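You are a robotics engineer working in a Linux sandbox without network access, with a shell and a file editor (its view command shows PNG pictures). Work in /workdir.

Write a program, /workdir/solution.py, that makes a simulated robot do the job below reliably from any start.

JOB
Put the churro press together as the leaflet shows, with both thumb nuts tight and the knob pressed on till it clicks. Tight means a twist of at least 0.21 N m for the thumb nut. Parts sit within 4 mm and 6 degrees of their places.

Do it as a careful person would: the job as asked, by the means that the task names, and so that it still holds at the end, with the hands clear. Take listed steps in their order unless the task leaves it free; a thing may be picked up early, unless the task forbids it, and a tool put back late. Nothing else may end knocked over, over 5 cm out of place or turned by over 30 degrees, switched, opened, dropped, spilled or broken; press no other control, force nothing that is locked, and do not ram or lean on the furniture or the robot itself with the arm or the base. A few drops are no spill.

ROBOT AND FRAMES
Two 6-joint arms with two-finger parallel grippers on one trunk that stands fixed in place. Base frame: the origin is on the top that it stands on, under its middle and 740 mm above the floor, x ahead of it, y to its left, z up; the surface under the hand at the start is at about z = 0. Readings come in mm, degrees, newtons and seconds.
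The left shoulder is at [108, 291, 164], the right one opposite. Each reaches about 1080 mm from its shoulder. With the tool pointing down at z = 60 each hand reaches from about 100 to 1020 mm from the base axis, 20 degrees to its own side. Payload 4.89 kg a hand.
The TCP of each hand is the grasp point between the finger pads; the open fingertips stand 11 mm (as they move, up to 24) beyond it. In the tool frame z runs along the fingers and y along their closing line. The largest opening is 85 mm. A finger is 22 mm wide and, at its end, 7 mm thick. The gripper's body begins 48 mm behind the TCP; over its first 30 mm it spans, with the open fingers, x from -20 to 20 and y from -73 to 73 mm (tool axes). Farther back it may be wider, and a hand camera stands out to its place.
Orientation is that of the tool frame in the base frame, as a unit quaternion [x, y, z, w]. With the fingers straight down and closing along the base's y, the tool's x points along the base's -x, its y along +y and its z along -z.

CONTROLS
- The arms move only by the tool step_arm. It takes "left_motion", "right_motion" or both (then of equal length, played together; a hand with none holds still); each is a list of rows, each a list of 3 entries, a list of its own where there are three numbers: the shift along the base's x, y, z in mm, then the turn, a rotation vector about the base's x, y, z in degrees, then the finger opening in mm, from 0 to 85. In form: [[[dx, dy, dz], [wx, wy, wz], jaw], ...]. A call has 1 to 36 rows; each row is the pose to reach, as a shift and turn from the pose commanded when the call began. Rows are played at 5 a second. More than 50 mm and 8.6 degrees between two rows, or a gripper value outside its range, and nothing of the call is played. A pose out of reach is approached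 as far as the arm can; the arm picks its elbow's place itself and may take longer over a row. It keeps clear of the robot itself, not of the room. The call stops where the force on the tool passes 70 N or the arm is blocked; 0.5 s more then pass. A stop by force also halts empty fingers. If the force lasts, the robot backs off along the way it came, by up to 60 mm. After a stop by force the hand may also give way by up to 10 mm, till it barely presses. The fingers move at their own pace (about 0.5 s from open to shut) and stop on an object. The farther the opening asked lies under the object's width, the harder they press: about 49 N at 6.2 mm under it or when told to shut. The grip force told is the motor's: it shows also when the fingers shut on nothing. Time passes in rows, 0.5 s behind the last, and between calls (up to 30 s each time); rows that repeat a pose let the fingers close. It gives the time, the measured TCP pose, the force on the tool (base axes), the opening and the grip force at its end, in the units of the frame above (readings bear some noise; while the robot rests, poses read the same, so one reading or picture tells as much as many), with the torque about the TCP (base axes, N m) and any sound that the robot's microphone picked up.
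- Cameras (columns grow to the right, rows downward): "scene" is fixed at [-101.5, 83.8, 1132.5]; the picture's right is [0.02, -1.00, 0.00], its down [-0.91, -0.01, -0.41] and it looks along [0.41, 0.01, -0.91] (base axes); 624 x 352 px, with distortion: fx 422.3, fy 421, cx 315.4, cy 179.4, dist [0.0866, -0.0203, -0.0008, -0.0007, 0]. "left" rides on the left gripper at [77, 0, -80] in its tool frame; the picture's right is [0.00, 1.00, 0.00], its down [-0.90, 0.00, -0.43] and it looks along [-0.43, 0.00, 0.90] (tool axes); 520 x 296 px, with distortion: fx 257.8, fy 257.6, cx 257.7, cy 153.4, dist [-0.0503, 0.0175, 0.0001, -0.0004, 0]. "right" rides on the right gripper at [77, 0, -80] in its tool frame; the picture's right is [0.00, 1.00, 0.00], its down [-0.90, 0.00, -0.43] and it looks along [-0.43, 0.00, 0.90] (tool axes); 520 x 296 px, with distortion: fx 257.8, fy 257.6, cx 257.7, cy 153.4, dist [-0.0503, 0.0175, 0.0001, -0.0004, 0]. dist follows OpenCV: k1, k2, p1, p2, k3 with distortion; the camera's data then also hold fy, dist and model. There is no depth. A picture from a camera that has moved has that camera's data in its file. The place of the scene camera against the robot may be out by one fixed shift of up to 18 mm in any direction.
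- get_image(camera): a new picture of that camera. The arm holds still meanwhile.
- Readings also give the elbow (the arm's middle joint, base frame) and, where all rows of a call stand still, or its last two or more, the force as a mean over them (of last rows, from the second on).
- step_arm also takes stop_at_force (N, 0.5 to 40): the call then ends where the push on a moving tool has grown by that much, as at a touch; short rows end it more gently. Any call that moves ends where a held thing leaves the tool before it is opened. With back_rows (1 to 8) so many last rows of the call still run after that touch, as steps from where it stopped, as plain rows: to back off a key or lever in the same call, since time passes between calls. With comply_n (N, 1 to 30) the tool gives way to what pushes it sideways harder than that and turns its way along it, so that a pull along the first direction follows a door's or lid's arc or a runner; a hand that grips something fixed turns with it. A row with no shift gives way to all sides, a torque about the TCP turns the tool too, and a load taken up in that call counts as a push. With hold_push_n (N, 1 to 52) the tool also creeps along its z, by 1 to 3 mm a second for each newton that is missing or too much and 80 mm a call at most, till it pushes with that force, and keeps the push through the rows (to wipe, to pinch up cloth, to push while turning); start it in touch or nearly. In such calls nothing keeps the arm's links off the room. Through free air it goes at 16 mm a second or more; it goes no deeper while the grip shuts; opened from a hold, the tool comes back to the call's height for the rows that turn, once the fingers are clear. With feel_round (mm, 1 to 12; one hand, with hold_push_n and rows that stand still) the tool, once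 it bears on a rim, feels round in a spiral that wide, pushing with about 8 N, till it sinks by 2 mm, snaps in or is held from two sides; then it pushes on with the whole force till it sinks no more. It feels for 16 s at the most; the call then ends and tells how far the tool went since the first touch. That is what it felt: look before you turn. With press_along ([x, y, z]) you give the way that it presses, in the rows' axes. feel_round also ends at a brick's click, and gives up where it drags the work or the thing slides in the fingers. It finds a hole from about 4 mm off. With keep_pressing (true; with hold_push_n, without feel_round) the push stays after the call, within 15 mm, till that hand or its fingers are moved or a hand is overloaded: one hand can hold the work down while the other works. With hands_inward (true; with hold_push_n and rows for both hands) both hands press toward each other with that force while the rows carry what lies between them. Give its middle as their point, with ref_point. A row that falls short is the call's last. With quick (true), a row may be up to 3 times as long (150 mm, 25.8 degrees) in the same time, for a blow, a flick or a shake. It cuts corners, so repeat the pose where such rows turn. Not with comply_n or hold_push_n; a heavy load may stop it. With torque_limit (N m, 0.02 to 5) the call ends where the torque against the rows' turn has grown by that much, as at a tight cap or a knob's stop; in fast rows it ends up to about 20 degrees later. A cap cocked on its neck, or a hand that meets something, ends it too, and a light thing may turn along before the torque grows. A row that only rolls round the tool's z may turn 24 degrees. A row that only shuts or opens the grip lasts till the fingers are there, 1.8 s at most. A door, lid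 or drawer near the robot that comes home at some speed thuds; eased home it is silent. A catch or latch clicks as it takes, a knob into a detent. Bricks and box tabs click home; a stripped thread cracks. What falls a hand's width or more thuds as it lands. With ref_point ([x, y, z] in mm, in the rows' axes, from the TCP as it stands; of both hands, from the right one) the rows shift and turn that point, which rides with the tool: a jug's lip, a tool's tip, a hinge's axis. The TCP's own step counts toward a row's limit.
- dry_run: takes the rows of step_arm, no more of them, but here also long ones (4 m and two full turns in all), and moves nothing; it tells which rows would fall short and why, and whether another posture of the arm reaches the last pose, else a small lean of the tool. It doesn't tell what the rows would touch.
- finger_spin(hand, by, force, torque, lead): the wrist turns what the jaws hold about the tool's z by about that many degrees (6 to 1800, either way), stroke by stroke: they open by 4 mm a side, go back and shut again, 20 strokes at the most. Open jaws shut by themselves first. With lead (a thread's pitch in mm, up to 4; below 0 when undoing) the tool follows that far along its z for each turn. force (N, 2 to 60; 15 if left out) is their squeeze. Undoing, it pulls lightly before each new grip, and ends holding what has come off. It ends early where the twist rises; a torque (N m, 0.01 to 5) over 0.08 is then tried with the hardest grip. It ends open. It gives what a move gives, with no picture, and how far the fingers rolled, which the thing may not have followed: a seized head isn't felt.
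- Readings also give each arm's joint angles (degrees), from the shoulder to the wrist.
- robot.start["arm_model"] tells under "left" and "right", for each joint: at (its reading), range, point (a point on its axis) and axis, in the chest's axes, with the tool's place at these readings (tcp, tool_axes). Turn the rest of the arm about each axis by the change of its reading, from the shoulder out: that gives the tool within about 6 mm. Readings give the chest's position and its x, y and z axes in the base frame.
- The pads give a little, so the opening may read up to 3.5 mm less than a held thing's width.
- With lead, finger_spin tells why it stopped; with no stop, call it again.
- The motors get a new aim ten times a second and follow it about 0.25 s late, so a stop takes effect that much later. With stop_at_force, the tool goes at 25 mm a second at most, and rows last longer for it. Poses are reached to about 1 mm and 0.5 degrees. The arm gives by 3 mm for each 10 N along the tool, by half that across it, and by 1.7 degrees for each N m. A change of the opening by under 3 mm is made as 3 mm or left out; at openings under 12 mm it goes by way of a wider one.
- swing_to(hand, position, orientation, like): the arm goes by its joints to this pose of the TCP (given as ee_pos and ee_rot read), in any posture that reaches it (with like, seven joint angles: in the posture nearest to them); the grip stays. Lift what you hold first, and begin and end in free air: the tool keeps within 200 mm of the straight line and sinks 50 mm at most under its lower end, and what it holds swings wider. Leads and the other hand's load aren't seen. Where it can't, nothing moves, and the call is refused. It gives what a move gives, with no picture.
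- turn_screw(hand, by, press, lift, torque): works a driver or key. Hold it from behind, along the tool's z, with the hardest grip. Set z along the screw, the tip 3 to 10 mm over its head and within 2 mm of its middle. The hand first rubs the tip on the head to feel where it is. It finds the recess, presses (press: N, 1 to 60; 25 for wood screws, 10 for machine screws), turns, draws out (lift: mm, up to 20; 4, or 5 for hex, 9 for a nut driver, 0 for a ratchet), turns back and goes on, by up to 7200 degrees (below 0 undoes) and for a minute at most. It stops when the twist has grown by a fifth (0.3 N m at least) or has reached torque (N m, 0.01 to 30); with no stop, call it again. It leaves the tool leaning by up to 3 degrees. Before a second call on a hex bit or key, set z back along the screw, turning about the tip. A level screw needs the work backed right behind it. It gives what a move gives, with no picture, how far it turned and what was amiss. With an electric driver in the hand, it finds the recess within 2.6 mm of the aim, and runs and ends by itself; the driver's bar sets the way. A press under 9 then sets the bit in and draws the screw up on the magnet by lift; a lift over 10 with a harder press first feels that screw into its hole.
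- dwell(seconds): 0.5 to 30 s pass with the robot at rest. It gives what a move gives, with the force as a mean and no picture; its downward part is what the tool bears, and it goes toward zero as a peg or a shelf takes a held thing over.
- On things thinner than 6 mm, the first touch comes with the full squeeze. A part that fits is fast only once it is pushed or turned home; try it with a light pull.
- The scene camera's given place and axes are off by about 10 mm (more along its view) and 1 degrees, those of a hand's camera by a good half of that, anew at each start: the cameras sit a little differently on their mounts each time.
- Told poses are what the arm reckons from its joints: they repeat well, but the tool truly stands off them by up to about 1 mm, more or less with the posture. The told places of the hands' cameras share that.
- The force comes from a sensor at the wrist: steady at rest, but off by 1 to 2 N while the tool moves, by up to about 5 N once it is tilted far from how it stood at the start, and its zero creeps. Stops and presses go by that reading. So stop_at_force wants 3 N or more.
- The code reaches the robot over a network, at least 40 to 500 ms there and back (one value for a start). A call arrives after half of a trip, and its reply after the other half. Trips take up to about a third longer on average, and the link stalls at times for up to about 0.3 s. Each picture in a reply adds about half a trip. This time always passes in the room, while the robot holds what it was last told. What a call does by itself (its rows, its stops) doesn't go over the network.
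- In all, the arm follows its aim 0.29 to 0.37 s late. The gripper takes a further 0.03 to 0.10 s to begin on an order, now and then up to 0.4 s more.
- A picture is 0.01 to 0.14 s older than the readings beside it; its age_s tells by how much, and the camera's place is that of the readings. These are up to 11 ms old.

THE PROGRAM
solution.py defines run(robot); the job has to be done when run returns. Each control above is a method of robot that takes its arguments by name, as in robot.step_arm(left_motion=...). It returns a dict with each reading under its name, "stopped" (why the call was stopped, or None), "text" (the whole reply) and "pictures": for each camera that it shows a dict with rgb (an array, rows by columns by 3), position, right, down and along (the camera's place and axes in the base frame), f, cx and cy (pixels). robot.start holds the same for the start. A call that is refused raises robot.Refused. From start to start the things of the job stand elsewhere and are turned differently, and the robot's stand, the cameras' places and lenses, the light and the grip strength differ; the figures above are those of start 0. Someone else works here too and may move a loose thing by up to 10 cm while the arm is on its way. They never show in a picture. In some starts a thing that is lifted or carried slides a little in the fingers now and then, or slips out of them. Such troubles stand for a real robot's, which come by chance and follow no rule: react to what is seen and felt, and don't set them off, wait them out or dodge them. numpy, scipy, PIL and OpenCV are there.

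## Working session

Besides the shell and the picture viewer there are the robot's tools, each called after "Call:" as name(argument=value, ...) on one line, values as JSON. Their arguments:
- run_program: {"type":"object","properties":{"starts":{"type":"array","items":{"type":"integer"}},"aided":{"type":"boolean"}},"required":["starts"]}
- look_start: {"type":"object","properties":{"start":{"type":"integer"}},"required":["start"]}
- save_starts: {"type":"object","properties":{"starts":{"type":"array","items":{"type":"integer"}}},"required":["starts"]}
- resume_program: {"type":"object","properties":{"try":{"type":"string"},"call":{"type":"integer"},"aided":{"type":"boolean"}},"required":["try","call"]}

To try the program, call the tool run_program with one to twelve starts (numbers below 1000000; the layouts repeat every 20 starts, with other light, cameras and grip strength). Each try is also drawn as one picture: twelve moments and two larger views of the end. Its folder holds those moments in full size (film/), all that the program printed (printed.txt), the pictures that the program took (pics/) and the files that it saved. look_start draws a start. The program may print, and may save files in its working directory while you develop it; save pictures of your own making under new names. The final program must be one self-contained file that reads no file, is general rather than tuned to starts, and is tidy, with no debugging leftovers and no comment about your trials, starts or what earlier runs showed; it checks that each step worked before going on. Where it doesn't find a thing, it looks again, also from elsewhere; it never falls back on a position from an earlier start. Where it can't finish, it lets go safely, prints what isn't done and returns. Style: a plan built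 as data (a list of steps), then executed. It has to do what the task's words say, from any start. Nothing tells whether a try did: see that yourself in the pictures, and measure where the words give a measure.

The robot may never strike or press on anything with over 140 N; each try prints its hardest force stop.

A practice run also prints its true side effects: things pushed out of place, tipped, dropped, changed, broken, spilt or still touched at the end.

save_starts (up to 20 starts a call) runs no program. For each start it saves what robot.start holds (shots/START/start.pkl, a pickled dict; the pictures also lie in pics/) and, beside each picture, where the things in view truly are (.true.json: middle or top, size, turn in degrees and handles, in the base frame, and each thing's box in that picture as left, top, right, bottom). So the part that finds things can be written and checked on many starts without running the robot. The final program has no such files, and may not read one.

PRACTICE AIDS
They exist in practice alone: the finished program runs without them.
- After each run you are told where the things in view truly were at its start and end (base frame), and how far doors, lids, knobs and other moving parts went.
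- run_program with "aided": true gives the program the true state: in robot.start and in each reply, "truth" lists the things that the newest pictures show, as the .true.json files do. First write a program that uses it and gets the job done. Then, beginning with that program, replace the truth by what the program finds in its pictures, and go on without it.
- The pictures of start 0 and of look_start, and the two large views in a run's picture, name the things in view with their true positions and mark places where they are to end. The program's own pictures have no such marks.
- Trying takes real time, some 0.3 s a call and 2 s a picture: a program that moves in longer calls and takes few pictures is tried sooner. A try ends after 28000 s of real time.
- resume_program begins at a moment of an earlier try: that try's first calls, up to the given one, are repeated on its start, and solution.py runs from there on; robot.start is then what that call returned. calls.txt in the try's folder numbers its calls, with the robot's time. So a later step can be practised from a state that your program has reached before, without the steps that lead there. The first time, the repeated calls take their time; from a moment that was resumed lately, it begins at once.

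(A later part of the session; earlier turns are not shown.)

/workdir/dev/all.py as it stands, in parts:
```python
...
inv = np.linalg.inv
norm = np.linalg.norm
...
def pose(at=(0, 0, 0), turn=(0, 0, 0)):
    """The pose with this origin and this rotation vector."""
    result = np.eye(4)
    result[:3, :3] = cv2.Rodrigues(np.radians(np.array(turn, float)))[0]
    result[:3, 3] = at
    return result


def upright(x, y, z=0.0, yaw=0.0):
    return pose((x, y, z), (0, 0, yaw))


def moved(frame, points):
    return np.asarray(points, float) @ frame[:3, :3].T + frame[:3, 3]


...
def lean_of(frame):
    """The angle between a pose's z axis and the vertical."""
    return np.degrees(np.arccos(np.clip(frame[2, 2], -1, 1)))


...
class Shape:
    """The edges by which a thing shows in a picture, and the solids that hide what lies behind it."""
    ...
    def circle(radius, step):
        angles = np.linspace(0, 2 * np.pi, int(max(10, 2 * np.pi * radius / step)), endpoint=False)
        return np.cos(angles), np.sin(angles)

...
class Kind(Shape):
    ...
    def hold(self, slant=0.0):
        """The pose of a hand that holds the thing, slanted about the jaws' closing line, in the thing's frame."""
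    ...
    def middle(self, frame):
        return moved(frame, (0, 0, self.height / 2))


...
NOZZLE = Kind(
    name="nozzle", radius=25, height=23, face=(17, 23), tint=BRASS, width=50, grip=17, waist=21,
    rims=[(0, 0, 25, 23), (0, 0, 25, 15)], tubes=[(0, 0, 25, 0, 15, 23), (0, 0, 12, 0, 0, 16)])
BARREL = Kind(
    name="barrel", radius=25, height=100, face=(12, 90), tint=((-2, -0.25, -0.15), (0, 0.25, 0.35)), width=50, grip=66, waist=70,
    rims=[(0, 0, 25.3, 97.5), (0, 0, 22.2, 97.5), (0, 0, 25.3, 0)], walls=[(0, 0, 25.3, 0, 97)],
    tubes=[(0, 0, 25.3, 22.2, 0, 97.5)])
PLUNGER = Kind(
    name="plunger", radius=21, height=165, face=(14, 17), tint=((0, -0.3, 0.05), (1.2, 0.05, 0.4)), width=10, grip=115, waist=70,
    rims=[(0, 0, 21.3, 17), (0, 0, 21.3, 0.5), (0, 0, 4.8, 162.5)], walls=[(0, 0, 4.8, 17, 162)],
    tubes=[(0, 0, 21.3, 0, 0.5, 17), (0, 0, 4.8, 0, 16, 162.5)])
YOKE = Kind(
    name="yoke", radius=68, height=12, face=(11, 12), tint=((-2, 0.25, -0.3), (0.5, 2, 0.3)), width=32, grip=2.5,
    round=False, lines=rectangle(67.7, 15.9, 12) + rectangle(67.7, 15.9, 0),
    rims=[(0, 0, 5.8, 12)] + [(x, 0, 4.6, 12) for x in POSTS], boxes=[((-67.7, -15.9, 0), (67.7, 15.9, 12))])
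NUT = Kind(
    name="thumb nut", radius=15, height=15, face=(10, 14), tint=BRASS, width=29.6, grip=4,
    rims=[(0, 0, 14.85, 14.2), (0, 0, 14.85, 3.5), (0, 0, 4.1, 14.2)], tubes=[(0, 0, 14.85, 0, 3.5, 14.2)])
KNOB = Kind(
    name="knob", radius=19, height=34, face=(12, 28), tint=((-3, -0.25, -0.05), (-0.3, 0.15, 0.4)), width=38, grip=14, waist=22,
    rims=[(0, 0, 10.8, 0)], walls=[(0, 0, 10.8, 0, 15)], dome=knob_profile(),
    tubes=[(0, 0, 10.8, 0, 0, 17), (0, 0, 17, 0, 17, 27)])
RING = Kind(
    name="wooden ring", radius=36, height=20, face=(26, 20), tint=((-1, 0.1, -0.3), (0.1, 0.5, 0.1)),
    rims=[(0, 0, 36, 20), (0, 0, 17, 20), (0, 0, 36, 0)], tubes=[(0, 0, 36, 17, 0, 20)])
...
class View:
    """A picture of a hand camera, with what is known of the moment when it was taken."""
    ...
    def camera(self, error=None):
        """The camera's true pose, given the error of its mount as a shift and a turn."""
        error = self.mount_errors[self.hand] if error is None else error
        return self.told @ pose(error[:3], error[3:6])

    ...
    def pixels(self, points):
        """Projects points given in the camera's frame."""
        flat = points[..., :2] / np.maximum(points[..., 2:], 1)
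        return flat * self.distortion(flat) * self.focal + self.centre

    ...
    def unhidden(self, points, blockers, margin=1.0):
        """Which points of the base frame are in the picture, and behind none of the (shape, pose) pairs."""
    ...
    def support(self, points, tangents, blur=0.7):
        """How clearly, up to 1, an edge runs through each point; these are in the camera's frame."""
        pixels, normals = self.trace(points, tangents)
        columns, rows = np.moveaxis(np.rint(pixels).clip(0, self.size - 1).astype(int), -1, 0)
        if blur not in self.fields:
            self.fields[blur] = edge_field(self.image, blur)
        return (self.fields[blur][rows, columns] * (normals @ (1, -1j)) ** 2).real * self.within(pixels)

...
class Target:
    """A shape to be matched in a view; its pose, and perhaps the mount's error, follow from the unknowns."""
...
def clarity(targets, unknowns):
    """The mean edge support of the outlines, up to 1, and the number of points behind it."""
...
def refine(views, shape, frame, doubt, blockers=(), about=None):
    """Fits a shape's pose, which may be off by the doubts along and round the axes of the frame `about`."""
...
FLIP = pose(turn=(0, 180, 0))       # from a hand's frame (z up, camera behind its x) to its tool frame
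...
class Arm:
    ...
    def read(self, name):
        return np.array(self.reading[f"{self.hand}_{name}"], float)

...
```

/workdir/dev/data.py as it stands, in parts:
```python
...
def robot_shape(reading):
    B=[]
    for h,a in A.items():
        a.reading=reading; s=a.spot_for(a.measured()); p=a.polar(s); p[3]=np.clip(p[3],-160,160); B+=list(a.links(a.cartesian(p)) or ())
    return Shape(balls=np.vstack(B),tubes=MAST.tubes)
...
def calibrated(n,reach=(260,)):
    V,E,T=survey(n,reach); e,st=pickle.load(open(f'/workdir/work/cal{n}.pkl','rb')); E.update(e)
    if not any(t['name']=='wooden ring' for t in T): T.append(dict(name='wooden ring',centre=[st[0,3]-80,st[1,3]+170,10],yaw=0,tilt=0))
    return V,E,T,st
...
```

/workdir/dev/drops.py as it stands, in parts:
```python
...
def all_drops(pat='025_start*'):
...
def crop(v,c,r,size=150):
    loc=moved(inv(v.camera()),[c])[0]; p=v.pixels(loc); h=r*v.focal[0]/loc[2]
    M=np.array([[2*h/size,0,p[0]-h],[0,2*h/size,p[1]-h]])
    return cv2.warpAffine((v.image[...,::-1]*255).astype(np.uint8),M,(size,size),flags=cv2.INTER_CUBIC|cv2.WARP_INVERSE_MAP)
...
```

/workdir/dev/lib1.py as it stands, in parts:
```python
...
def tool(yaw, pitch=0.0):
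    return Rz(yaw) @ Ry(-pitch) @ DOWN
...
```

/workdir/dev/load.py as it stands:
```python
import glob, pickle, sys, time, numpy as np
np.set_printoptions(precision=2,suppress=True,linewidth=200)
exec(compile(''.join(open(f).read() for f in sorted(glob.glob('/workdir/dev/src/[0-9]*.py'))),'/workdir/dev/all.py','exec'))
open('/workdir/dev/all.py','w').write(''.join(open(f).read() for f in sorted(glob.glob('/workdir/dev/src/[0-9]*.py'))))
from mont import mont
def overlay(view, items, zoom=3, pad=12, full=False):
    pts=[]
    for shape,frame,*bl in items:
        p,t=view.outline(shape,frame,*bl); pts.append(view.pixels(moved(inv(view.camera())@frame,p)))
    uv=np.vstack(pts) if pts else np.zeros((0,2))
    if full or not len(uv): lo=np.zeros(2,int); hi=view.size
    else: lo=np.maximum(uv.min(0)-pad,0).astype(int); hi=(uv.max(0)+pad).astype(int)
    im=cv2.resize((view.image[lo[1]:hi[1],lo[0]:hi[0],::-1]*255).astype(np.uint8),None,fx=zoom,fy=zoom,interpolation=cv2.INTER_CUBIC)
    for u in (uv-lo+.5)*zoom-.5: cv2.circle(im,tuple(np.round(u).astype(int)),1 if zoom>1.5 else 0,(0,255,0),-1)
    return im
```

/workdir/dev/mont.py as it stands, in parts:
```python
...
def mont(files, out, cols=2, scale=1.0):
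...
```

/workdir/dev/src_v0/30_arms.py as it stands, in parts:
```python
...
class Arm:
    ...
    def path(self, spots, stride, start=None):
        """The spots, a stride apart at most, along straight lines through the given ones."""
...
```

View /workdir/work/m.png

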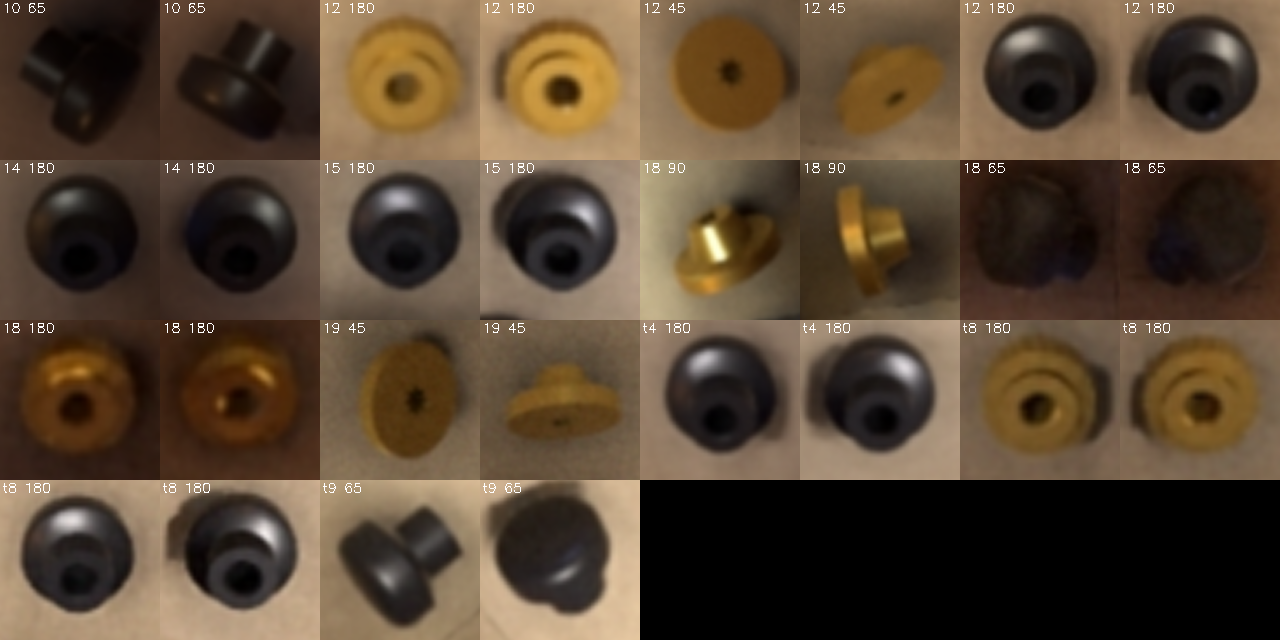

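```bash
cd /workdir/dev; export OMP_NUM_THREADS=1; cat > d4.py <<'E'
from drops import *
DR=list(all_drops())
def scan(name,tilts,shape,rs,zs):
    tot=0
    for D in DR:
        t=D['truth']
        if D['name']!=name or t['tilt'] not in tilts or len(D['near'])<3: continue
        k=D['kind']; best=None
        for yaw in ([0] if t['tilt'] in (0,180) else range(0,360,10)):
            f=upright(*t['centre'],yaw)@pose(turn=(0,t['tilt'],0))@pose((0,0,-k.height/2))
            m=refine(D['near'],shape,f,(2,2,0,0,0,0 if t['tilt'] in (0,180) else 5),D['solids'],pose(t['centre']))
            if best is None or m.merit>best.merit: best=m
        print(name,D['run'],t['tilt'],round(best.merit,2),k.middle(best.frame)-t['centre'])
        M=np.zeros((len(zs),len(rs)))
        for i,z in enumerate(zs):
            for j,r in enumerate(rs):
                s=Shape(rims=[(0,0,r,z)])
                M[i,j]=clarity([Target(v,s,lambda u:best.frame) for v in D['near']],0)[0]
        tot=tot+M
    im=cv2.applyColorMap((np.clip(tot/tot.max(),0,1)*255).astype(np.uint8),cv2.COLORMAP_JET)
    pk=np.argwhere((tot==cv2.dilate(tot,np.ones((7,5))))&(tot>0.3*tot.max()))
    print([(float(rs[j]),float(zs[i]),round(float(tot[i,j]/tot.max()),2)) for i,j in pk])
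    return cv2.resize(im[::-1],None,fx=6,fy=6,interpolation=0)
ims=[scan('thumb nut',(180,),Shape(rims=[(0,0,14.85,10),(0,0,4.1,0)]),np.arange(2,18,.5),np.arange(-4,19,.5)),
scan('thumb nut',(0,),NUT,np.arange(2,18,.5),np.arange(-4,19,.5)),
scan('knob',(180,),Shape(dome=KNOB.dome,rims=[(0,0,5.3,0)]),np.arange(2,22,.5),np.arange(-4,36,.5)),
scan('nozzle',(45,90),NOZZLE,np.arange(2,28,.5),np.arange(-4,27,.5))]
mont(ims,'/workdir/work/m.png',4)
E
python d4.py
```

```text
thumb nut 025_start12 180 0.77 [-0.47  0.99  0.  ]
thumb nut 025_start18 180 0.69 [-0.76 -0.25  0.  ]
thumb nut /025_start8 180 0.73 [-0.52  1.82  0.  ]
[(10.5, -3.5, 0.72), (5.0, 2.0, 1.0), (15.0, 7.0, 0.97)]
thumb nut 025_start10 0 0.81 [ 1.29 -0.14  0.  ]
thumb nut 025_start12 0 0.81 [-0.2  -0.14  0.  ]
thumb nut 025_start14 0 0.81 [ 0.07 -0.09  0.  ]
thumb nut 025_start14 0 0.7 [-0.4  -0.55  0.  ]
thumb nut 025_start15 0 0.77 [0.28 0.22 0.  ]
thumb nut 025_start15 0 0.77 [-0.75 -0.15  0.  ]
thumb nut 025_start18 0 0.73 [-0.47 -0.89  0.  ]
thumb nut 025_start19 0 0.76 [0.07 0.46 0.  ]
thumb nut 025_start19 0 0.76 [-0.12  0.24  0.  ]
thumb nut /025_start4 0 0.74 [-0.75 -0.21  0.  ]
thumb nut /025_start4 0 0.8 [-0.28 -0.04  0.  ]
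thumb nut /025_start8 0 0.79 [-0.16  0.01  0.  ]
thumb nut /025_start9 0 0.79 [-0.6  -0.48  0.  ]
thumb nut /025_start9 0 0.78 [-0.03 -0.64  0.  ]
[(12.5, 0.5, 0.56), (14.5, 13.0, 0.9), (5.0, 13.5, 1.0)]
knob 025_start12 180 0.88 [-0.47  1.    0.  ]
knob 025_start14 180 0.84 [-0.17  0.45  0.  ]
knob 025_start15 180 0.85 [0.37 0.72 0.  ]
knob /025_start4 180 0.84 [-0.14  0.62  0.  ]
knob /025_start8 180 0.88 [-1.17  0.26  0.  ]
[(6.0, 2.0, 1.0), (10.5, 2.0, 0.81), (12.0, 5.5, 0.8), (19.5, 20.5, 0.98)]
nozzle 025_start12 45 0.64 [-0.3  -0.18  0.  ]
nozzle 025_start18 90 0.45 [-0.51  0.12  0.  ]
nozzle 025_start19 45 0.65 [-1.03  1.    0.  ]
[(3.5, -1.0, 0.43), (5.5, -0.5, 0.46), (8.5, 0.0, 0.49), (24.0, 14.5, 0.58), (25.5, 16.0, 0.58), (24.5, 23.0, 1.0), (5.5, 24.0, 0.79)]
```

View /workdir/work/m.png

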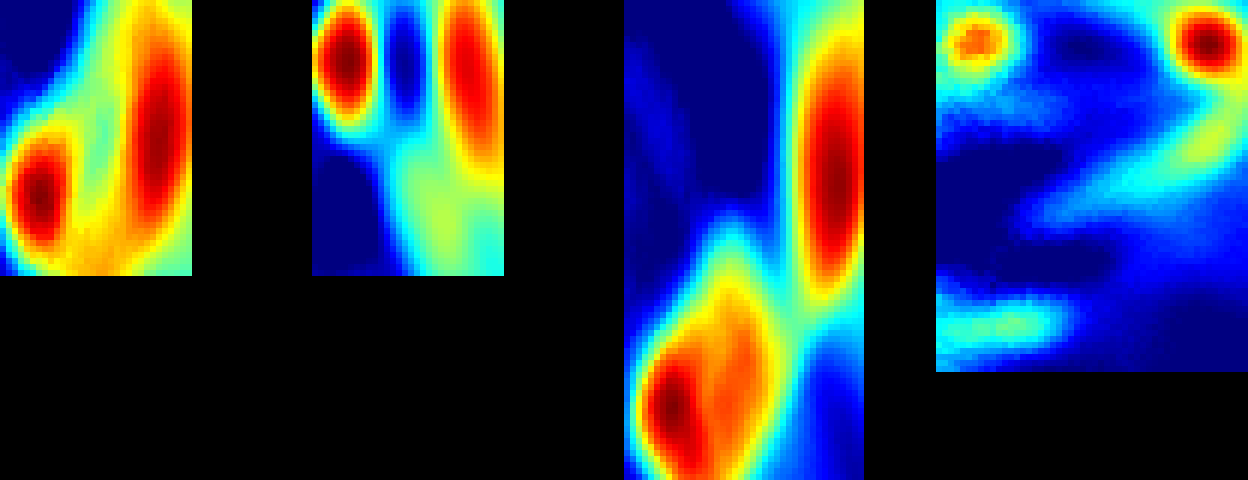

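```bash
cd /workdir/runs; grep -v "pic \|REFINE \." 023_start2/log.txt | awk '/INSERT first thumb/{f=1} f{print}' | cut -c1-200 | awk 'NR<22' ; echo ...; grep -v "pic \|REFINE \." 023_start2/log.txt | grep -B26 "Done: first thumb" | cut -c1-170; grep -v "pic \|REFINE \." 023_start2/log.txt | grep -B17 "Done: knob" | cut -c1-170; cd ../dev; python - <<'E'
import pickle
L=pickle.load(open('/workdir/work/layouts.pkl','rb'))
for n in range(20):
    for t in L[n]['T']:
        if t.get('tilt',0)>2 and t['name']!='leaflet': print(n,t, L[n]['stand'][:3,3])
E
```

```text
INSERT first thumb nut tight 0
  #150 307.8 r n13  [360.2, -50.6, 262.6] F [-0.3, -0.2, -0.9] T [0.01, -0.04, -0.02] w 29.6 24.0  
  #151 309.5 r n5 {'stop_at_force': 6.0} [360.4, -51.2, 238.8] F [-0.3, 0.3, -1.5] T [-0.03, 0.0, -0.02] w 29.6 24.1  
REFINE thumb nut [360.1 -52.2 211.4] y90.0 l0.0 merit 0.61 n77 
REFINE thumb nut [360.1 -52.7 211.7] y90.0 l0.9 merit 0.60 n77 
CHECK_GRIP [ -1.   -0.  -27.3] y-0.0 l0.0 nominal -27.9 err [ 0.4 -0.2  1. ] tilt 0 yaw 170.0 
REFINE stand [360.1  -0.5   1. ] y90.1 l0.0 merit 0.74 n157 
  #153 310.9 r n1  [360.4, -51.2, 238.9] F [-0.3, 0.0, -1.1] T [0.01, 0.0, -0.01] w 29.6 24.0  
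  #154 313.3 r n11 {'stop_at_force': 5} [360.3, -51.1, 227.2] F [-0.3, -0.9, 0.2] T [0.1, -0.01, -0.01] w 29.2 28.6 stopped in row 9 (right hand): the force on the tool changed by as muc 
INSERT bears at [360.2 -52.1 199.9] y90.0 l0.2 stand [360.2  -0.5   1. ] y90.0 l0.0 
  #155 315.7 r n8  [359.7, -51.6, 226.8] F [-0.8, 0.2, -0.3] T [-0.02, -0.06, -0.25] w 29.9 30.0  
  #156 319.4 r n15 {'torque_limit': 0.1} [360.8, -51.7, 226.6] F [-2.9, 0.9, -3.4] T [0.01, -0.01, 0.01] w 29.9 29.8  
  #157 320.7 r n2  [360.9, -51.6, 226.9] F [-0.2, -0.5, -0.7] T [0.07, -0.02, 0.0] w 39.1 0.0  
  #158 322.6 r n6  [360.4, -52.8, 227.9] F [-0.5, -0.1, -0.4] T [0.0, -0.06, -0.02] w 39.1 0.1  
  #159 324.0 r n2  [360.6, -52.5, 228.0] F [-0.8, -0.1, 2.4] T [0.06, -0.1, 0.02] w 29.6 17.3  
  #160 327.8 r n15 {'torque_limit': 0.1} [359.6, -52.4, 227.7] F [-3.4, 1.3, -0.2] T [-0.05, 0.01, 0.03] w 29.6 17.6  
  #161 329.1 r n2  [360.9, -52.9, 227.5] F [-0.4, -0.2, -0.9] T [0.0, -0.04, -0.01] w 38.8 0.0  
  #162 331.1 r n6  [360.9, -52.8, 227.4] F [-0.2, -0.1, -0.5] T [-0.01, -0.01, -0.01] w 38.8 0.0  
  #163 332.4 r n2  [360.9, -52.6, 227.5] F [-0.4, -0.5, 2.1] T [0.06, -0.02, -0.02] w 29.2 17.0  
  #164 336.1 r n15 {'torque_limit': 0.1} [359.7, -52.6, 227.0] F [-3.7, 1.3, 0.1] T [-0.06, -0.03, 0.01] w 29.2 16.8  
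  #165 337.4 r n2  [360.5, -52.8, 227.1] F [0.1, 0.0, -0.8] T [0.0, 0.01, -0.04] w 38.4 0.0  
...
  #228 494.6 r n15 {'torque_limit': 0.1} [359.4, -52.6, 221.7] F [-3.3, 1.7, -1.0] T [-0.07, 0.02, 0.03] w 29.6 17.7  
  #229 495.9 r n2  [360.5, -53.0, 221.4] F [-0.4, -0.1, -0.9] T [0.0, -0.04, -0.01] w 39.1 0.1  
  #230 497.9 r n6  [360.4, -52.9, 221.2] F [-0.1, 0.3, -0.3] T [-0.07, 0.0, -0.01] w 39.1 0.0  
  #231 499.8 r n2  [360.7, -52.6, 221.5] F [-0.1, -0.1, -0.5] T [0.01, -0.04, -0.01] w 29.9 17.5  
  #232 503.5 r n15 {'torque_limit': 0.1} [359.6, -52.7, 221.1] F [-3.6, 1.3, -0.3] T [-0.01, 0.0, 0.02] w 29.9 17.6  
  #233 504.8 r n2  [360.4, -52.8, 221.3] F [-0.1, -0.3, -0.8] T [0.03, 0.0, -0.01] w 39.1 0.1  
  #234 506.8 r n6  [360.4, -52.7, 221.1] F [0.0, -0.5, -0.5] T [0.06, 0.0, 0.0] w 39.1 0.0  
  #235 508.3 r n2  [360.7, -52.4, 221.3] F [0.2, 0.1, -0.1] T [-0.02, 0.0, -0.02] w 29.2 17.8  
  #236 512.4 r n15 {'torque_limit': 0.1} [359.6, -52.6, 220.7] F [-3.8, 1.7, -0.6] T [-0.07, -0.03, 0.01] w 29.2 18.0  
  #237 513.7 r n2  [360.4, -53.1, 220.8] F [-0.3, 0.2, -0.8] T [-0.04, -0.01, -0.03] w 38.4 0.1  
  #238 515.7 r n6  [360.3, -53.0, 220.7] F [-0.2, 0.0, -0.8] T [-0.01, -0.02, -0.04] w 38.4 0.1  
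  #239 517.8 r n2  [360.5, -52.7, 221.0] F [-0.1, 0.3, 2.0] T [-0.07, 0.01, -0.04] w 29.6 17.8  
  #240 521.4 r n15 {'torque_limit': 0.1} [359.7, -52.8, 220.8] F [-0.5, 1.1, -0.6] T [-0.15, -0.19, -0.09] w 28.9 16.1 stopped in row 12 (right hand): the torque grew by 
  #241 522.7 r n2  [359.7, -52.8, 220.7] F [0.0, 0.6, 0.0] T [-0.09, 0.0, 0.0] w 38.4 0.0  
  #242 524.7 r n6  [359.9, -52.4, 219.5] F [-0.3, 0.2, -0.5] T [-0.03, -0.05, -0.01] w 38.4 0.1  
  #243 526.0 r n2  [360.3, -51.9, 219.8] F [0.7, 0.8, -1.1] T [0.09, -0.13, -0.03] w 29.6 24.6  
  #244 526.9 r n1  [360.3, -51.9, 219.8] F [-0.4, 0.0, -0.8] T [0.0, -0.06, 0.05] w 29.6 23.9  
  #245 528.5 r n1  [360.3, -51.9, 219.8] F [1.1, 1.1, -0.5] T [-0.1, 0.0, -0.04] w 29.2 29.5  
  #246 529.4 r n1  [360.3, -51.9, 219.7] F [0.1, -0.1, -0.2] T [-0.01, 0.0, 0.14] w 29.2 29.8  
  #247 530.3 r n1  [360.2, -52.0, 219.8] F [0.1, 0.2, -0.5] T [-0.02, 0.02, 0.22] w 28.9 28.8  
  #248 531.3 r n1  [360.2, -52.0, 219.8] F [-0.2, -0.2, 0.2] T [-0.01, 0.01, 0.29] w 29.2 29.0  
  #249 532.2 r n1  [360.1, -51.9, 219.8] F [-0.3, -0.4, -0.5] T [0.0, -0.02, 0.36] w 29.2 29.2  
  #250 533.1 r n1  [360.1, -51.8, 219.8] F [-0.4, -0.4, -0.8] T [0.09, -0.14, 0.38] w 29.2 29.7  
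  #251 534.4 r n2  [360.1, -51.8, 219.7] F [0.1, -0.7, -1.3] T [0.1, 0.01, -0.01] w 41.5 0.0  
  #252 536.6 r n7 {'stop_at_force': 12} [359.9, -51.8, 254.7] F [0.0, 0.3, -1.1] T [-0.04, 0.02, -0.03] w 41.5 0.1  
REFINE thumb nut [360.  -52.3 192.2] y90.0 l0.0 merit 0.76 n99 
Done: first thumb nut tight
  #389 831.0 r n27  [360.5, 0.3, 321.8] F [0.0, -0.4, -0.9] T [0.07, 0.01, -0.01] w 37.7 28.8  
  #390 833.2 r n7 {'stop_at_force': 6.0} [360.9, 0.3, 291.2] F [-0.2, 0.0, -0.3] T [-0.03, -0.02, -0.03] w 37.7 28.9  
REFINE knob [360.2  -0.3 254.8] y44.9 l0.6 merit 0.69 n61 
REFINE knob [359.   -1.7 255.9] y44.8 l3.3 merit 0.65 n64 
CHECK_GRIP [ -0.6   0.1 -36.5] y-0.0 l0.0 nominal -37.1 err [ 0.4 -0.1  0.7] tilt 0 yaw -69.0 
REFINE stand [360.1  -0.3   1. ] y89.9 l0.0 merit 0.58 n134 
  #392 834.4 r n1  [360.8, 0.2, 291.4] F [0.0, -0.1, -0.1] T [-0.02, 0.0, -0.03] w 37.7 29.1  
  #393 839.8 r n22 {'stop_at_force': 5} [361.1, 0.6, 268.3] F [-0.2, -0.4, 0.8] T [0.05, -0.02, 0.0] w 37.7 28.9 stopped in row 22 (right hand): the force on the tool cha
INSERT bears at [360.7   0.3 231.8] y44.9 l0.1 stand [360.2  -0.4   1. ] y89.9 l0.0 
  #394 840.7 r n1  [361.1, 0.2, 268.2] F [-0.2, 1.0, 9.7] T [-0.02, -0.01, -0.01] w 37.7 29.3  
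  #395 841.6 r n1  [361.6, 0.8, 268.1] F [-0.6, -0.8, 14.2] T [-0.04, 0.09, -0.01] w 37.7 29.2  
  #396 842.5 r n1  [361.7, 0.3, 267.3] F [-1.4, 0.2, 17.1] T [-0.02, 0.05, -0.01] w 37.7 29.4  {'heard': 'snap'}
  #397 843.5 r n1  [361.9, 0.6, 267.3] F [-1.3, -1.1, 21.8] T [-0.02, 0.07, -0.01] w 37.7 28.9  
  #398 844.4 r n1  [361.1, -0.4, 267.2] F [0.1, 0.5, 0.5] T [0.08, -0.02, -0.02] w 37.7 29.4  
  #399 845.7 r n2  [361.1, -0.3, 267.2] F [-0.3, -0.3, -0.1] T [0.06, -0.04, -0.02] w 50.0 0.1  
  #400 847.9 r n7 {'stop_at_force': 12} [361.1, 0.5, 302.5] F [-0.1, -0.2, -0.9] T [0.04, -0.02, -0.03] w 50.0 0.1  
REFINE knob [361.2  -0.7 229.8] y90.0 l0.0 merit 0.86 n76 
Done: knob pressed onto the rod
17 {'name': 'star nozzle', 'centre': [239.0, 149.0, 14.0], 'size': [50.0, 50.0, 23.0], 'yaw': -7.0, 'tilt': 16, 'foot_top_z': [-6.0, 34.0]} [ 3.09255969e+02 -5.24670551e-01  1.84362998e-01]
```

```bash
cd /workdir/runs; grep -h "CHECK_GRIP" 022*/log.txt 023*/log.txt 024*/log.txt 025*/log.txt | python3 -c "
import sys,re
n=0
for l in sys.stdin:
    m=re.match(r'CHECK_GRIP \[\s*(\S+)\s+(\S+)\s+(\S+)\s*\] y(\S+) l(\S+) nominal (\S+) err \[\s*(\S+)\s+(\S+)\s+(\S+)\s*\] tilt (\S+)',l)
    if not m: continue
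    x,y,z,yaw,le,nom,ex,ey,ez,t=map(float,m.groups()); n+=1
    if le<30 and (abs(x)>2.5 or abs(z-nom)>3 or le>1.5 or t>1 or abs(ez)>3 or abs(ex)>2 or abs(ey)>2): print(l.strip())
print(n)"; python3 - <<'E'
import glob,re
for d in sorted(glob.glob('/workdir/runs/023*')):
    L=open(d+'/log.txt').read()
    w=[float(x) for x in re.findall(r' w \S+ (\S+)',L)]
    print(d[-7:],max(w),end='; ')
E
```

```text
CHECK_GRIP [  -0.8    0.7 -174.8] y0.0 l0.5 nominal -154.7 err [-0.2  0.5  0.5] tilt 0 yaw -23.0
CHECK_GRIP [  -1.     0.6 -173.6] y0.0 l0.3 nominal -154.7 err [-0.3 -0.1  1.5] tilt 0 yaw -34.0
CHECK_GRIP [  7.   -0.  -32.7] y0.0 l25.0 nominal -38.2 err [-3.5  1.2  0.6] tilt 44 yaw 49.0
CHECK_GRIP [  6.9  -0.  -32.5] y-0.0 l25.0 nominal -38.2 err [-2.1  1.2  3. ] tilt 12 yaw 28.0
CHECK_GRIP [  2.6  -0.1 -35.9] y0.0 l9.1 nominal -38.2 err [ 0.   0.3 -0.2] tilt 0 yaw -144.0
CHECK_GRIP [  3.   -0.2 -36.2] y0.0 l9.1 nominal -38.2 err [-0.6  0.4  0.2] tilt 0 yaw -65.0
CHECK_GRIP [  3.   -0.2 -36.1] y0.0 l9.1 nominal -38.2 err [-0.6  0.2 -0.3] tilt 1 yaw -55.0
CHECK_GRIP [  2.    0.1 -41.2] y-0.0 l0.0 nominal -37.1 err [ 1.3  1.1 -4.4] tilt 0 yaw 171.0
CHECK_GRIP [ -0.5  -0.1 -27.9] y-0.3 l12.3 nominal -26.2 err [ 0.3  0.2 -1.8] tilt 13 yaw -162.0
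148
_start1 25.9; start10 41.7; _start2 30.6; _start3 41.5; _start4 38.5; _start5 45.1; _start6 37.1; _start7 41.0; _start8 36.4; _start9 52.2; grep: 024*/log.txt: No such file or directory
```

Call:
look_start(start=17)

```text
t: 0.0
left_ee_pos: [544.3, 135.9, 362.6]
left_ee_rot: [0.0, 1.0, 0.0, 0.0]
left_contact_force: [0.0, 0.0, 0.0]
left_wrist_torque: [0.0, 0.0, 0.0]
left_grip_width: 85.2
left_grip_force: 0.0
left_joint angles: [16.6, 7.3, 0.0, 80.0, 87.2, 90.0, 16.6]
left_elbow: [109.1, 398.0, 585.8]
right_ee_pos: [466.4, -313.0, 432.9]
right_ee_rot: [0.0, 1.0, 0.0, 0.0]
right_contact_force: [0.0, 0.0, 0.0]
right_wrist_torque: [0.0, 0.0, 0.0]
right_grip_width: 85.2
right_grip_force: 0.0
right_joint angles: [-3.9, -11.2, 0.0, 87.3, 76.1, 90.0, -3.9]
right_elbow: [-22.0, -407.0, 581.0]
chest position: [-0.0, 0.0, 164.0]
chest axes: [[1.0, 0.0, 0.0], [0.0, 1.0, 0.0], [0.0, 0.0, 1.0]]
pictures: runs/026_start17/pics/000_scene.png, runs/026_start17/pics/000_right.png, runs/026_start17/pics/000_left.png
```

```bash
cd /workdir/dev; cat > d5.py <<'E'
from drops import *
V,E,T,st=calibrated(17)
t=[t for t in T if t['name']=='star nozzle'][0]; print(t,[x for x in T if 'ring' in x['name']])
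ims=[crop(v,t['centre'],70,250) for v in V if v.unhidden(np.array([t['centre']]),v.in_the_way)[0]]
mont(ims[:4],'/workdir/work/m.png',4)
E
python d5.py; grep -l "l9.1 nom" /workdir/runs/02*/log.txt;  grep -l "l12.3 nom" /workdir/runs/02*/log.txt; grep -B8 -A8 "l12.3 nom" /workdir/runs/02*/log.txt | grep -v pic | cut -c1-200
```

```text
{'name': 'star nozzle', 'centre': [239.0, 149.0, 14.0], 'size': [50.0, 50.0, 23.0], 'yaw': -7.0, 'tilt': 16, 'foot_top_z': [-6.0, 34.0]} [{'name': 'wooden ring', 'centre': [192.0, 136.0, 10.0], 'size': [72.0, 72.0, 20.0], 'yaw': -61.0, 'tilt': 0, 'foot_top_z': [0.0, 20.0]}]
/workdir/runs/023_start6/log.txt
/workdir/runs/025_start4/log.txt
/workdir/runs/025_start4/log.txt-REFINE yoke [ 187.  -311.1    0. ] y18.9 l0.0 merit 0.90 n223 
/workdir/runs/025_start4/log.txt-SIGHT yoke err [-0.  -0.1  0. ] tilt 0 yaw -161.0 
/workdir/runs/025_start4/log.txt-  #96 197.3 l n1  [187.4, -311.0, 26.0] F [-0.1, 0.3, 0.5] T [-0.05, -0.01, 0.02] w 55.9 0.0  
/workdir/runs/025_start4/log.txt-  #97 198.6 l n2  [187.4, -311.0, 26.2] F [-0.8, -0.3, 0.3] T [-0.04, -0.1, 0.0] w 32.0 34.3  
/workdir/runs/025_start4/log.txt-  #98 201.0 l n9 {'stop_at_force': 15} [187.0, -310.7, 71.3] F [0.5, 4.9, -2.7] T [0.09, -0.1, -0.24] w 32.0 34.2  
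/workdir/runs/025_start4/log.txt-REFINE yoke [ 185.7 -310.4   46.2] y-161.4 l0.6 merit 0.44 n150 
/workdir/runs/025_start4/log.txt-REFINE yoke [ 187.3 -310.1   43.7] y-161.8 l12.4 merit 0.86 n158 
/workdir/runs/025_start4/log.txt:CHECK_GRIP [ -0.5  -0.1 -27.9] y-0.3 l12.3 nominal -26.2 err [ 0.3  0.2 -1.8] tilt 13 yaw -162.0 
/workdir/runs/025_start4/log.txt-setback yoke the left arm has no clear way
/workdir/runs/025_start4/log.txt-  #100 202.9 l n2  [187.0, -311.4, 71.7] F [-0.4, -0.1, -0.9] T [0.0, -0.04, 0.01] w 85.2 0.1  
/workdir/runs/025_start4/log.txt-  #101 205.1 l n7 {'stop_at_force': 12} [186.6, -311.1, 106.5] F [-0.5, 0.2, -0.1] T [-0.02, -0.05, 0.0] w 85.2 0.1  
/workdir/runs/025_start4/log.txt-  #102 207.4 l n8  [266.4, -243.8, 299.9] F [-0.1, -0.5, -0.5] T [0.05, -0.01, -0.02] w 85.2 0.0  
/workdir/runs/025_start4/log.txt-  #104 210.4 r n10  [-166.3, -182.3, 499.6] F [-0.1, 0.7, 0.4] T [-0.1, -0.01, 0.02] w 85.2 0.0  
/workdir/runs/025_start4/log.txt-  #105 213.1 l n10  [151.5, -214.0, 299.4] F [0.1, 0.2, 0.3] T [-0.04, 0.03, 0.01] w 85.2 0.1  
```

View /workdir/work/m.png

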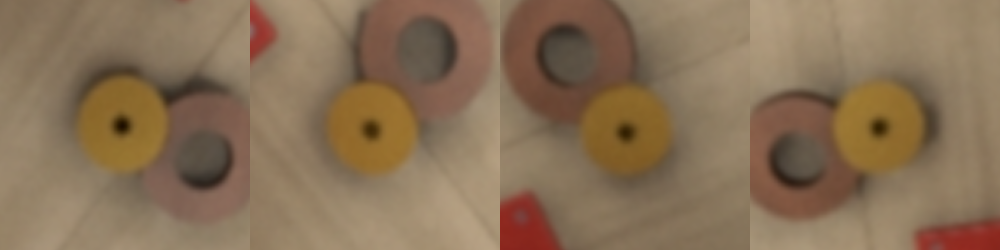

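```bash
cd /workdir/dev; cat > shots.py <<'E'
from data import *
import re
def run_views(d):
    S=pickle.load(open(f'/workdir/runs/{d}/shots.pkl','rb')); E={h:np.zeros(6) for h in A}; out=[]; lines=open(f'/workdir/runs/{d}/log.txt').read().split('\n'); cur=None
    for l in lines:
        m=re.match(r'CALIBRATE (\w+) \d+ \[(.*?)\].*merit (\S+)',l)
        if m and float(m[3])>.45: E=dict(E); E[m[1]]=np.array(m[2].split(),float)
        m=re.match(r'  #\d+ pic (\d+)',l)
        if m:
            s=S[int(m[1])]; cur=dict(i=int(m[1]),shot=s,E=E,lines=[],truth=s['truth']); out.append(cur)
        elif cur is not None: cur['lines'].append(l)
    return out
def view_of(c):
    s=c['shot']; return View(s,s['cam'],s['reading'][s['cam']+'_grip_width'],c['E'],robot_shape(s['reading']))
def held(c):
    for l in c['lines']:
        if l.startswith('  #'): break
        if l.startswith('CHECK_GRIP'):
            n=[x for x in c['lines'] if x.startswith('REFINE')][0][7:].split(' [')[0]; return n,l
KINDS={k.name:k for k in (NOZZLE,BARREL,PLUNGER,YOKE,NUT,KNOB,RING)}
E
cat > d6.py <<'E'
from shots import *
ims=[]
for d,pat in (('023_start6','l9.1 '),('025_start4','l12.3 ')):
    R=run_views(d)
    for k,c in enumerate(R):
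        h=held(c)
        if h and pat in h[1]:
            print(d,c['i'],h)
            if 'l12' in pat: ims.append((view_of(R[k-1]).image[...,::-1]*255).astype(np.uint8))
            ims.append((view_of(c).image[...,::-1]*255).astype(np.uint8))
mont([ims[0],ims[1],ims[3],ims[4]],'/workdir/work/m.png',2)
E
python d6.py
```

```text
023_start6 30 ('nozzle', 'CHECK_GRIP [  2.6  -0.1 -35.9] y0.0 l9.1 nominal -38.2 err [ 0.   0.3 -0.2] tilt 0 yaw -144.0 ')
023_start6 31 ('nozzle', 'CHECK_GRIP [  3.   -0.2 -36.2] y0.0 l9.1 nominal -38.2 err [-0.6  0.4  0.2] tilt 0 yaw -65.0 ')
023_start6 32 ('nozzle', 'CHECK_GRIP [  3.   -0.2 -36.1] y0.0 l9.1 nominal -38.2 err [-0.6  0.2 -0.3] tilt 1 yaw -55.0 ')
025_start4 33 ('yoke', 'CHECK_GRIP [ -0.5  -0.1 -27.9] y-0.3 l12.3 nominal -26.2 err [ 0.3  0.2 -1.8] tilt 13 yaw -162.0 ')
```

View /workdir/work/m.png

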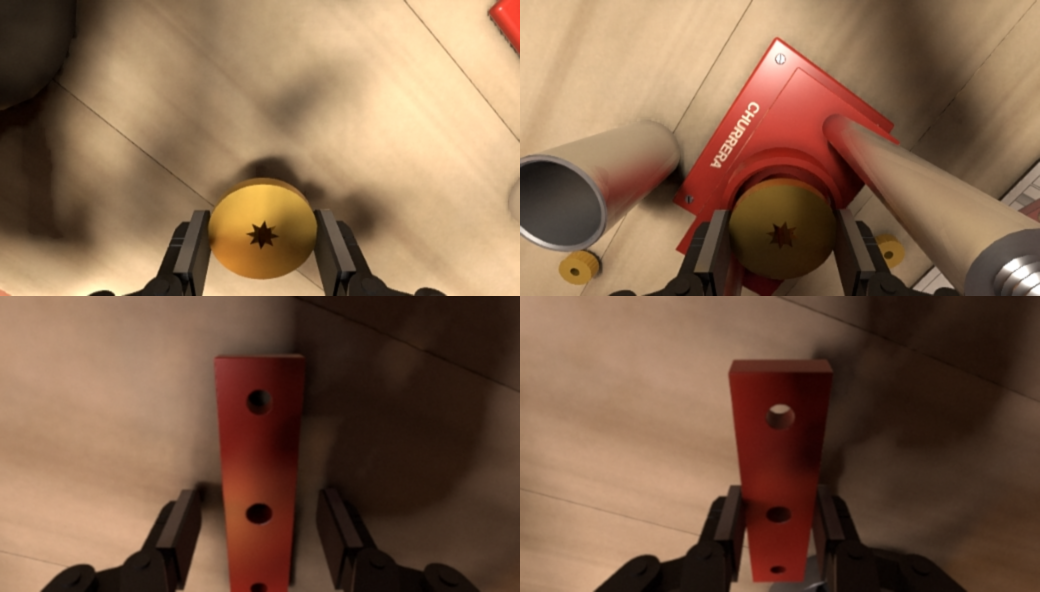

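```bash
cd /workdir/runs; grep -B24 "l12.3 nom" 025_start4/log.txt | grep -v "pic\|REFINE" | cut -c1-180; grep -A12 "FIND_THINGS" 025_start4/log.txt | head -11; grep "^drop" 025_start4/log.txt; cd ../dev; python - <<'E'
from shots import *
R=run_views('025_start4')
for t in R[33]['truth']: print({k:v for k,v in t.items() if k in('name','centre','tilt')})
print(R[33]['shot']['reading']['right_ee_pos'],R[33]['shot']['reading']['right_joint angles'])
E
```

```text
PLAN yoke left turn 180 slant 0 goal [159.6  10.5   0. ] y-57.8 l0.0 park 13 
  #85 174.5 r n13  [68.3, -91.9, 499.7] F [0.0, -0.3, 0.1] T [0.04, -0.03, 0.0] w 85.2 0.1  
  #86 175.8 l n2  [370.2, 242.6, 267.3] F [-0.5, -0.3, -0.5] T [0.04, -0.06, 0.0] w 55.9 0.1  
  #87 183.6 l n35  [186.4, -310.2, 234.7] F [0.2, 0.6, -0.4] T [-0.09, 0.05, 0.01] w 55.9 0.0  
SIGHT yoke err [-0.4 -0.6  0. ] tilt 0 yaw -161.0 
  #89 184.7 l n1  [187.7, -311.4, 234.6] F [-0.3, 0.1, -0.4] T [-0.03, -0.03, 0.01] w 55.9 0.0  
  #90 192.6 l n36 {'stop_at_force': 6.0} [187.3, -311.8, 55.6] F [-0.6, 0.1, 0.4] T [-0.02, -0.07, 0.02] w 55.9 0.1  
  #91 193.7 l n2 {'stop_at_force': 6.0} [187.5, -311.5, 45.2] F [0.0, 0.4, 0.4] T [-0.06, 0.01, 0.02] w 55.9 0.0  
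SIGHT yoke err [ 0.1 -0.1  0. ] tilt 0 yaw -161.0 
  #93 194.7 l n1  [187.5, -311.6, 45.4] F [-0.4, 0.5, 0.0] T [-0.09, -0.06, 0.02] w 55.9 0.0  
  #94 196.2 l n4 {'stop_at_force': 6.0} [187.4, -311.0, 26.0] F [-0.3, 0.5, 0.5] T [-0.07, -0.03, 0.03] w 55.9 0.0  
SIGHT yoke err [-0.  -0.1  0. ] tilt 0 yaw -161.0 
  #96 197.3 l n1  [187.4, -311.0, 26.0] F [-0.1, 0.3, 0.5] T [-0.05, -0.01, 0.02] w 55.9 0.0  
  #97 198.6 l n2  [187.4, -311.0, 26.2] F [-0.8, -0.3, 0.3] T [-0.04, -0.1, 0.0] w 32.0 34.3  
  #98 201.0 l n9 {'stop_at_force': 15} [187.0, -310.7, 71.3] F [0.5, 4.9, -2.7] T [0.09, -0.1, -0.24] w 32.0 34.2  
CHECK_GRIP [ -0.5  -0.1 -27.9] y-0.3 l12.3 nominal -26.2 err [ 0.3  0.2 -1.8] tilt 13 yaw -162.0 
FIND_THINGS 10 views
    - [359.6  50.3   0.2] y89.9 l0.0
    - [665.4  -0.7   0. ] y88.3 l0.0
    wooden ring [280.  220.3   0. ] y0.0 l0.0
    nozzle [242.4 123.4   0. ] y0.0 l0.0
    barrel [425.9 467.4   0. ] y0.0 l0.0
    plunger [515.1 181.2   0. ] y0.0 l0.0
    yoke [ 186.5 -310.6    0. ] y18.8 l0.0
    thumb nut [ 459.  -111.7    0. ] y0.0 l0.0
    thumb nut [ 253.7 -104.3    0. ] y0.0 l0.0
    knob [ 390.  -199.9    0. ] y0.0 l0.0 [22s]
drop plunger  from [506.2 245.8 232.4] -> [480. 210.  83.] 0
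drop barrel  from [341.3 313.7 145.3] -> [361. 290.  50.] 0
drop yoke  from [ 186.9 -310.8   71.4] -> [ 192. -316.    6.] 0
drop thumb nut  from [ 268.6 -101.6  132.9] -> [ 239. -110.    8.] 0
drop nozzle tumble from [237.7 115.  234.9] -> [243. 123.  12.] 0
drop thumb nut  from [ 499.3 -117.1  173.1] -> [ 479. -110.    8.] 0
drop knob tumble from [ 444.1 -168.   222.3] -> [ 370. -319.   17.] 180
{'name': 'star nozzle', 'centre': [243.0, 123.0, 12.0], 'tilt': 0}
{'name': 'press barrel', 'centre': [361.0, 290.0, 50.0], 'tilt': 0}
{'name': 'plunger', 'centre': [480.0, 210.0, 83.0], 'tilt': 0}
{'name': 'yoke bar', 'centre': [186.0, -311.0, 51.0], 'tilt': 13}
{'name': 'thumb nut', 'centre': [254.0, -105.0, 8.0], 'tilt': 0}
{'name': 'thumb nut', 'centre': [459.0, -112.0, 8.0], 'tilt': 0}
{'name': 'plunger knob', 'centre': [390.0, -200.0, 17.0], 'tilt': 0}
[68.5, -92.0, 499.6] [64.6, -20.4, 0.0, 83.1, 62.6, 90.2, -149.8]
```

```bash
cd /workdir/dev; python - <<'E'
from shots import *
from drops import crop
R=run_views('025_start4')
ims=[]
for k in (30,31,33,34,35,36):
    v=view_of(R[k]); im=(np.clip(v.image[...,::-1]*1.6,0,1)*255).astype(np.uint8).copy()
    for p,c in (((54,-417,0),(0,255,0)),((123,-333,0),(255,0,0)),((123,-333,40),(255,255,0))):
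        cv2.circle(im,tuple(v.pixels(moved(inv(v.camera()),[p]))[0].astype(int).tolist()),3,c,1)
    ims.append(im)
mont(ims,'/workdir/work/m.png',3)
E
```

```text
(no output)
```

View /workdir/work/m.png

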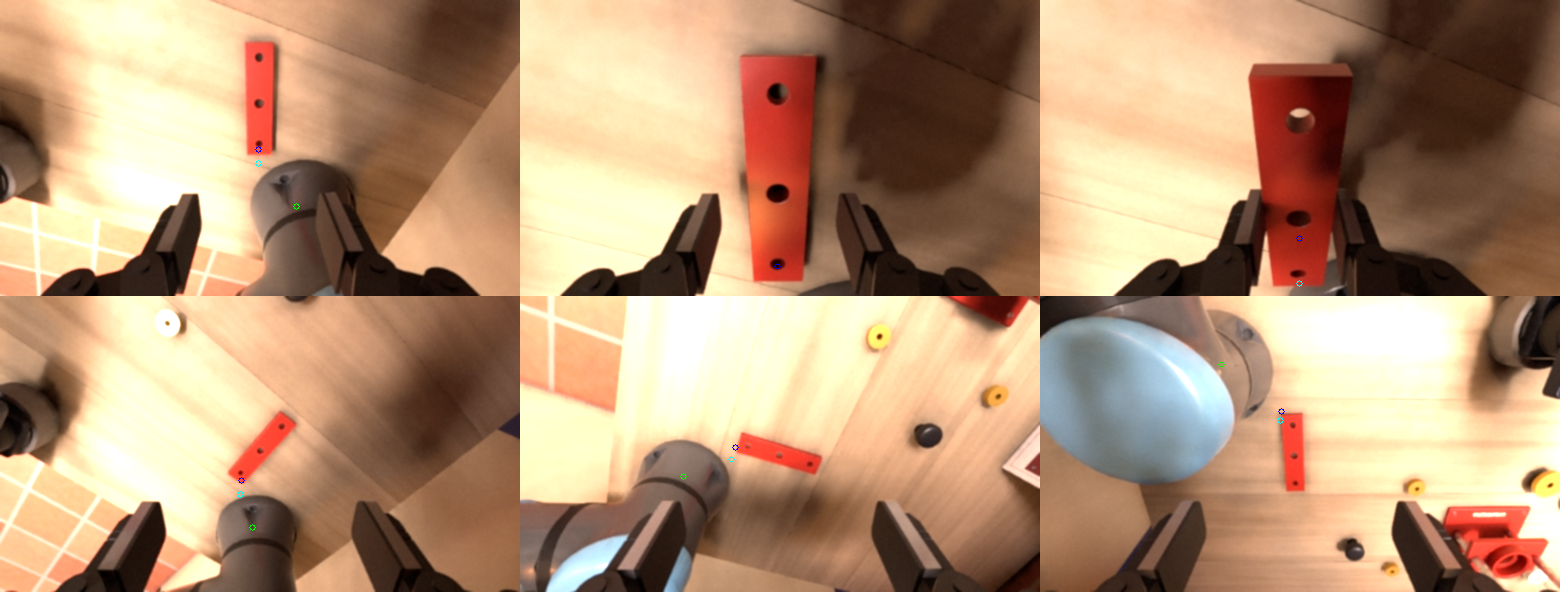

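```bash
cd /workdir/dev; export OMP_NUM_THREADS=1; cat > d7.py <<'E'
from shots import *
import os
NAMES = {'nozzle': 'star nozzle', 'barrel': 'press barrel', 'yoke': 'yoke bar', 'knob': 'plunger knob'}
H=[]
for d in sorted(glob.glob('/workdir/runs/02[235]*')):
    d=os.path.basename(d)
    for c in run_views(d):
        h=held(c)
        if h and h[0] in KINDS and c['truth']:
            k=KINDS[h[0]]; v=view_of(c); hand=v.tool@FLIP
            T=[t for t in c['truth'] if t['name']==NAMES.get(k.name,k.name) and norm(t['centre']-hand[:3,3])<110]
            if T and lean_of(hand)<3: H.append((d,c['i'],k.name,c,min(T,key=lambda t:norm(t['centre']-hand[:3,3]))))
pickle.dump(H,open('/workdir/work/held.pkl','wb')); print(len(H))
for name,rs,zs in (('nozzle',np.arange(21,28,.25),np.arange(8,27,.5)),('thumb nut',np.arange(3,17,.25),np.arange(-3,18,.5))):
    tot=0
    for d,i,n,c,t in H:
        if n!=name or t['tilt']>1: continue
        k=KINDS[n]; v=view_of(c); hand=v.tool@FLIP
        m=refine([v],k,hand@inv(k.hold()),(3,.5,3,0,0,0),[],hand)
        M=np.zeros((len(zs),len(rs),2))
        for a,z in enumerate(zs):
            for b,r in enumerate(rs):
                for s,sign in enumerate((-1,1)):
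                    an=np.linspace(-.9,.9,21); p=np.c_[sign*r*np.cos(an),r*np.sin(an),z+0*an]; tg=np.c_[-sign*np.sin(an),np.cos(an),0*an]
                    F=inv(v.camera())@m.frame; M[a,b,s]=v.support(moved(F,p),tg@F[:3,:3].T).mean()
        tot=tot+M
    for s in (0,1):
        for r in ((25,) if name=='nozzle' else (14.75,10,4.25)):
            b=abs(rs-r).argmin(); col=tot[:,b,s]/tot.max(); print(name,'near' if s==0 else 'far',r,[(float(zs[a]),round(float(col[a]),2)) for a in range(1,len(zs)-1) if col[a]>=max(col[a-1],col[a+1],.3)])
E
python d7.py
```

```text
118
nozzle near 25 [(15.5, 1.0), (23.0, 0.87)]
nozzle far 25 [(23.0, 0.93)]
thumb nut near 14.75 [(3.0, 0.86), (14.5, 0.6)]
thumb nut near 10 [(6.5, 0.55)]
thumb nut near 4.25 [(-1.5, 0.41), (14.5, 0.83)]
thumb nut far 14.75 [(14.0, 0.99)]
thumb nut far 10 [(7.0, 0.35)]
thumb nut far 4.25 [(3.0, 0.33), (14.5, 0.75)]
```

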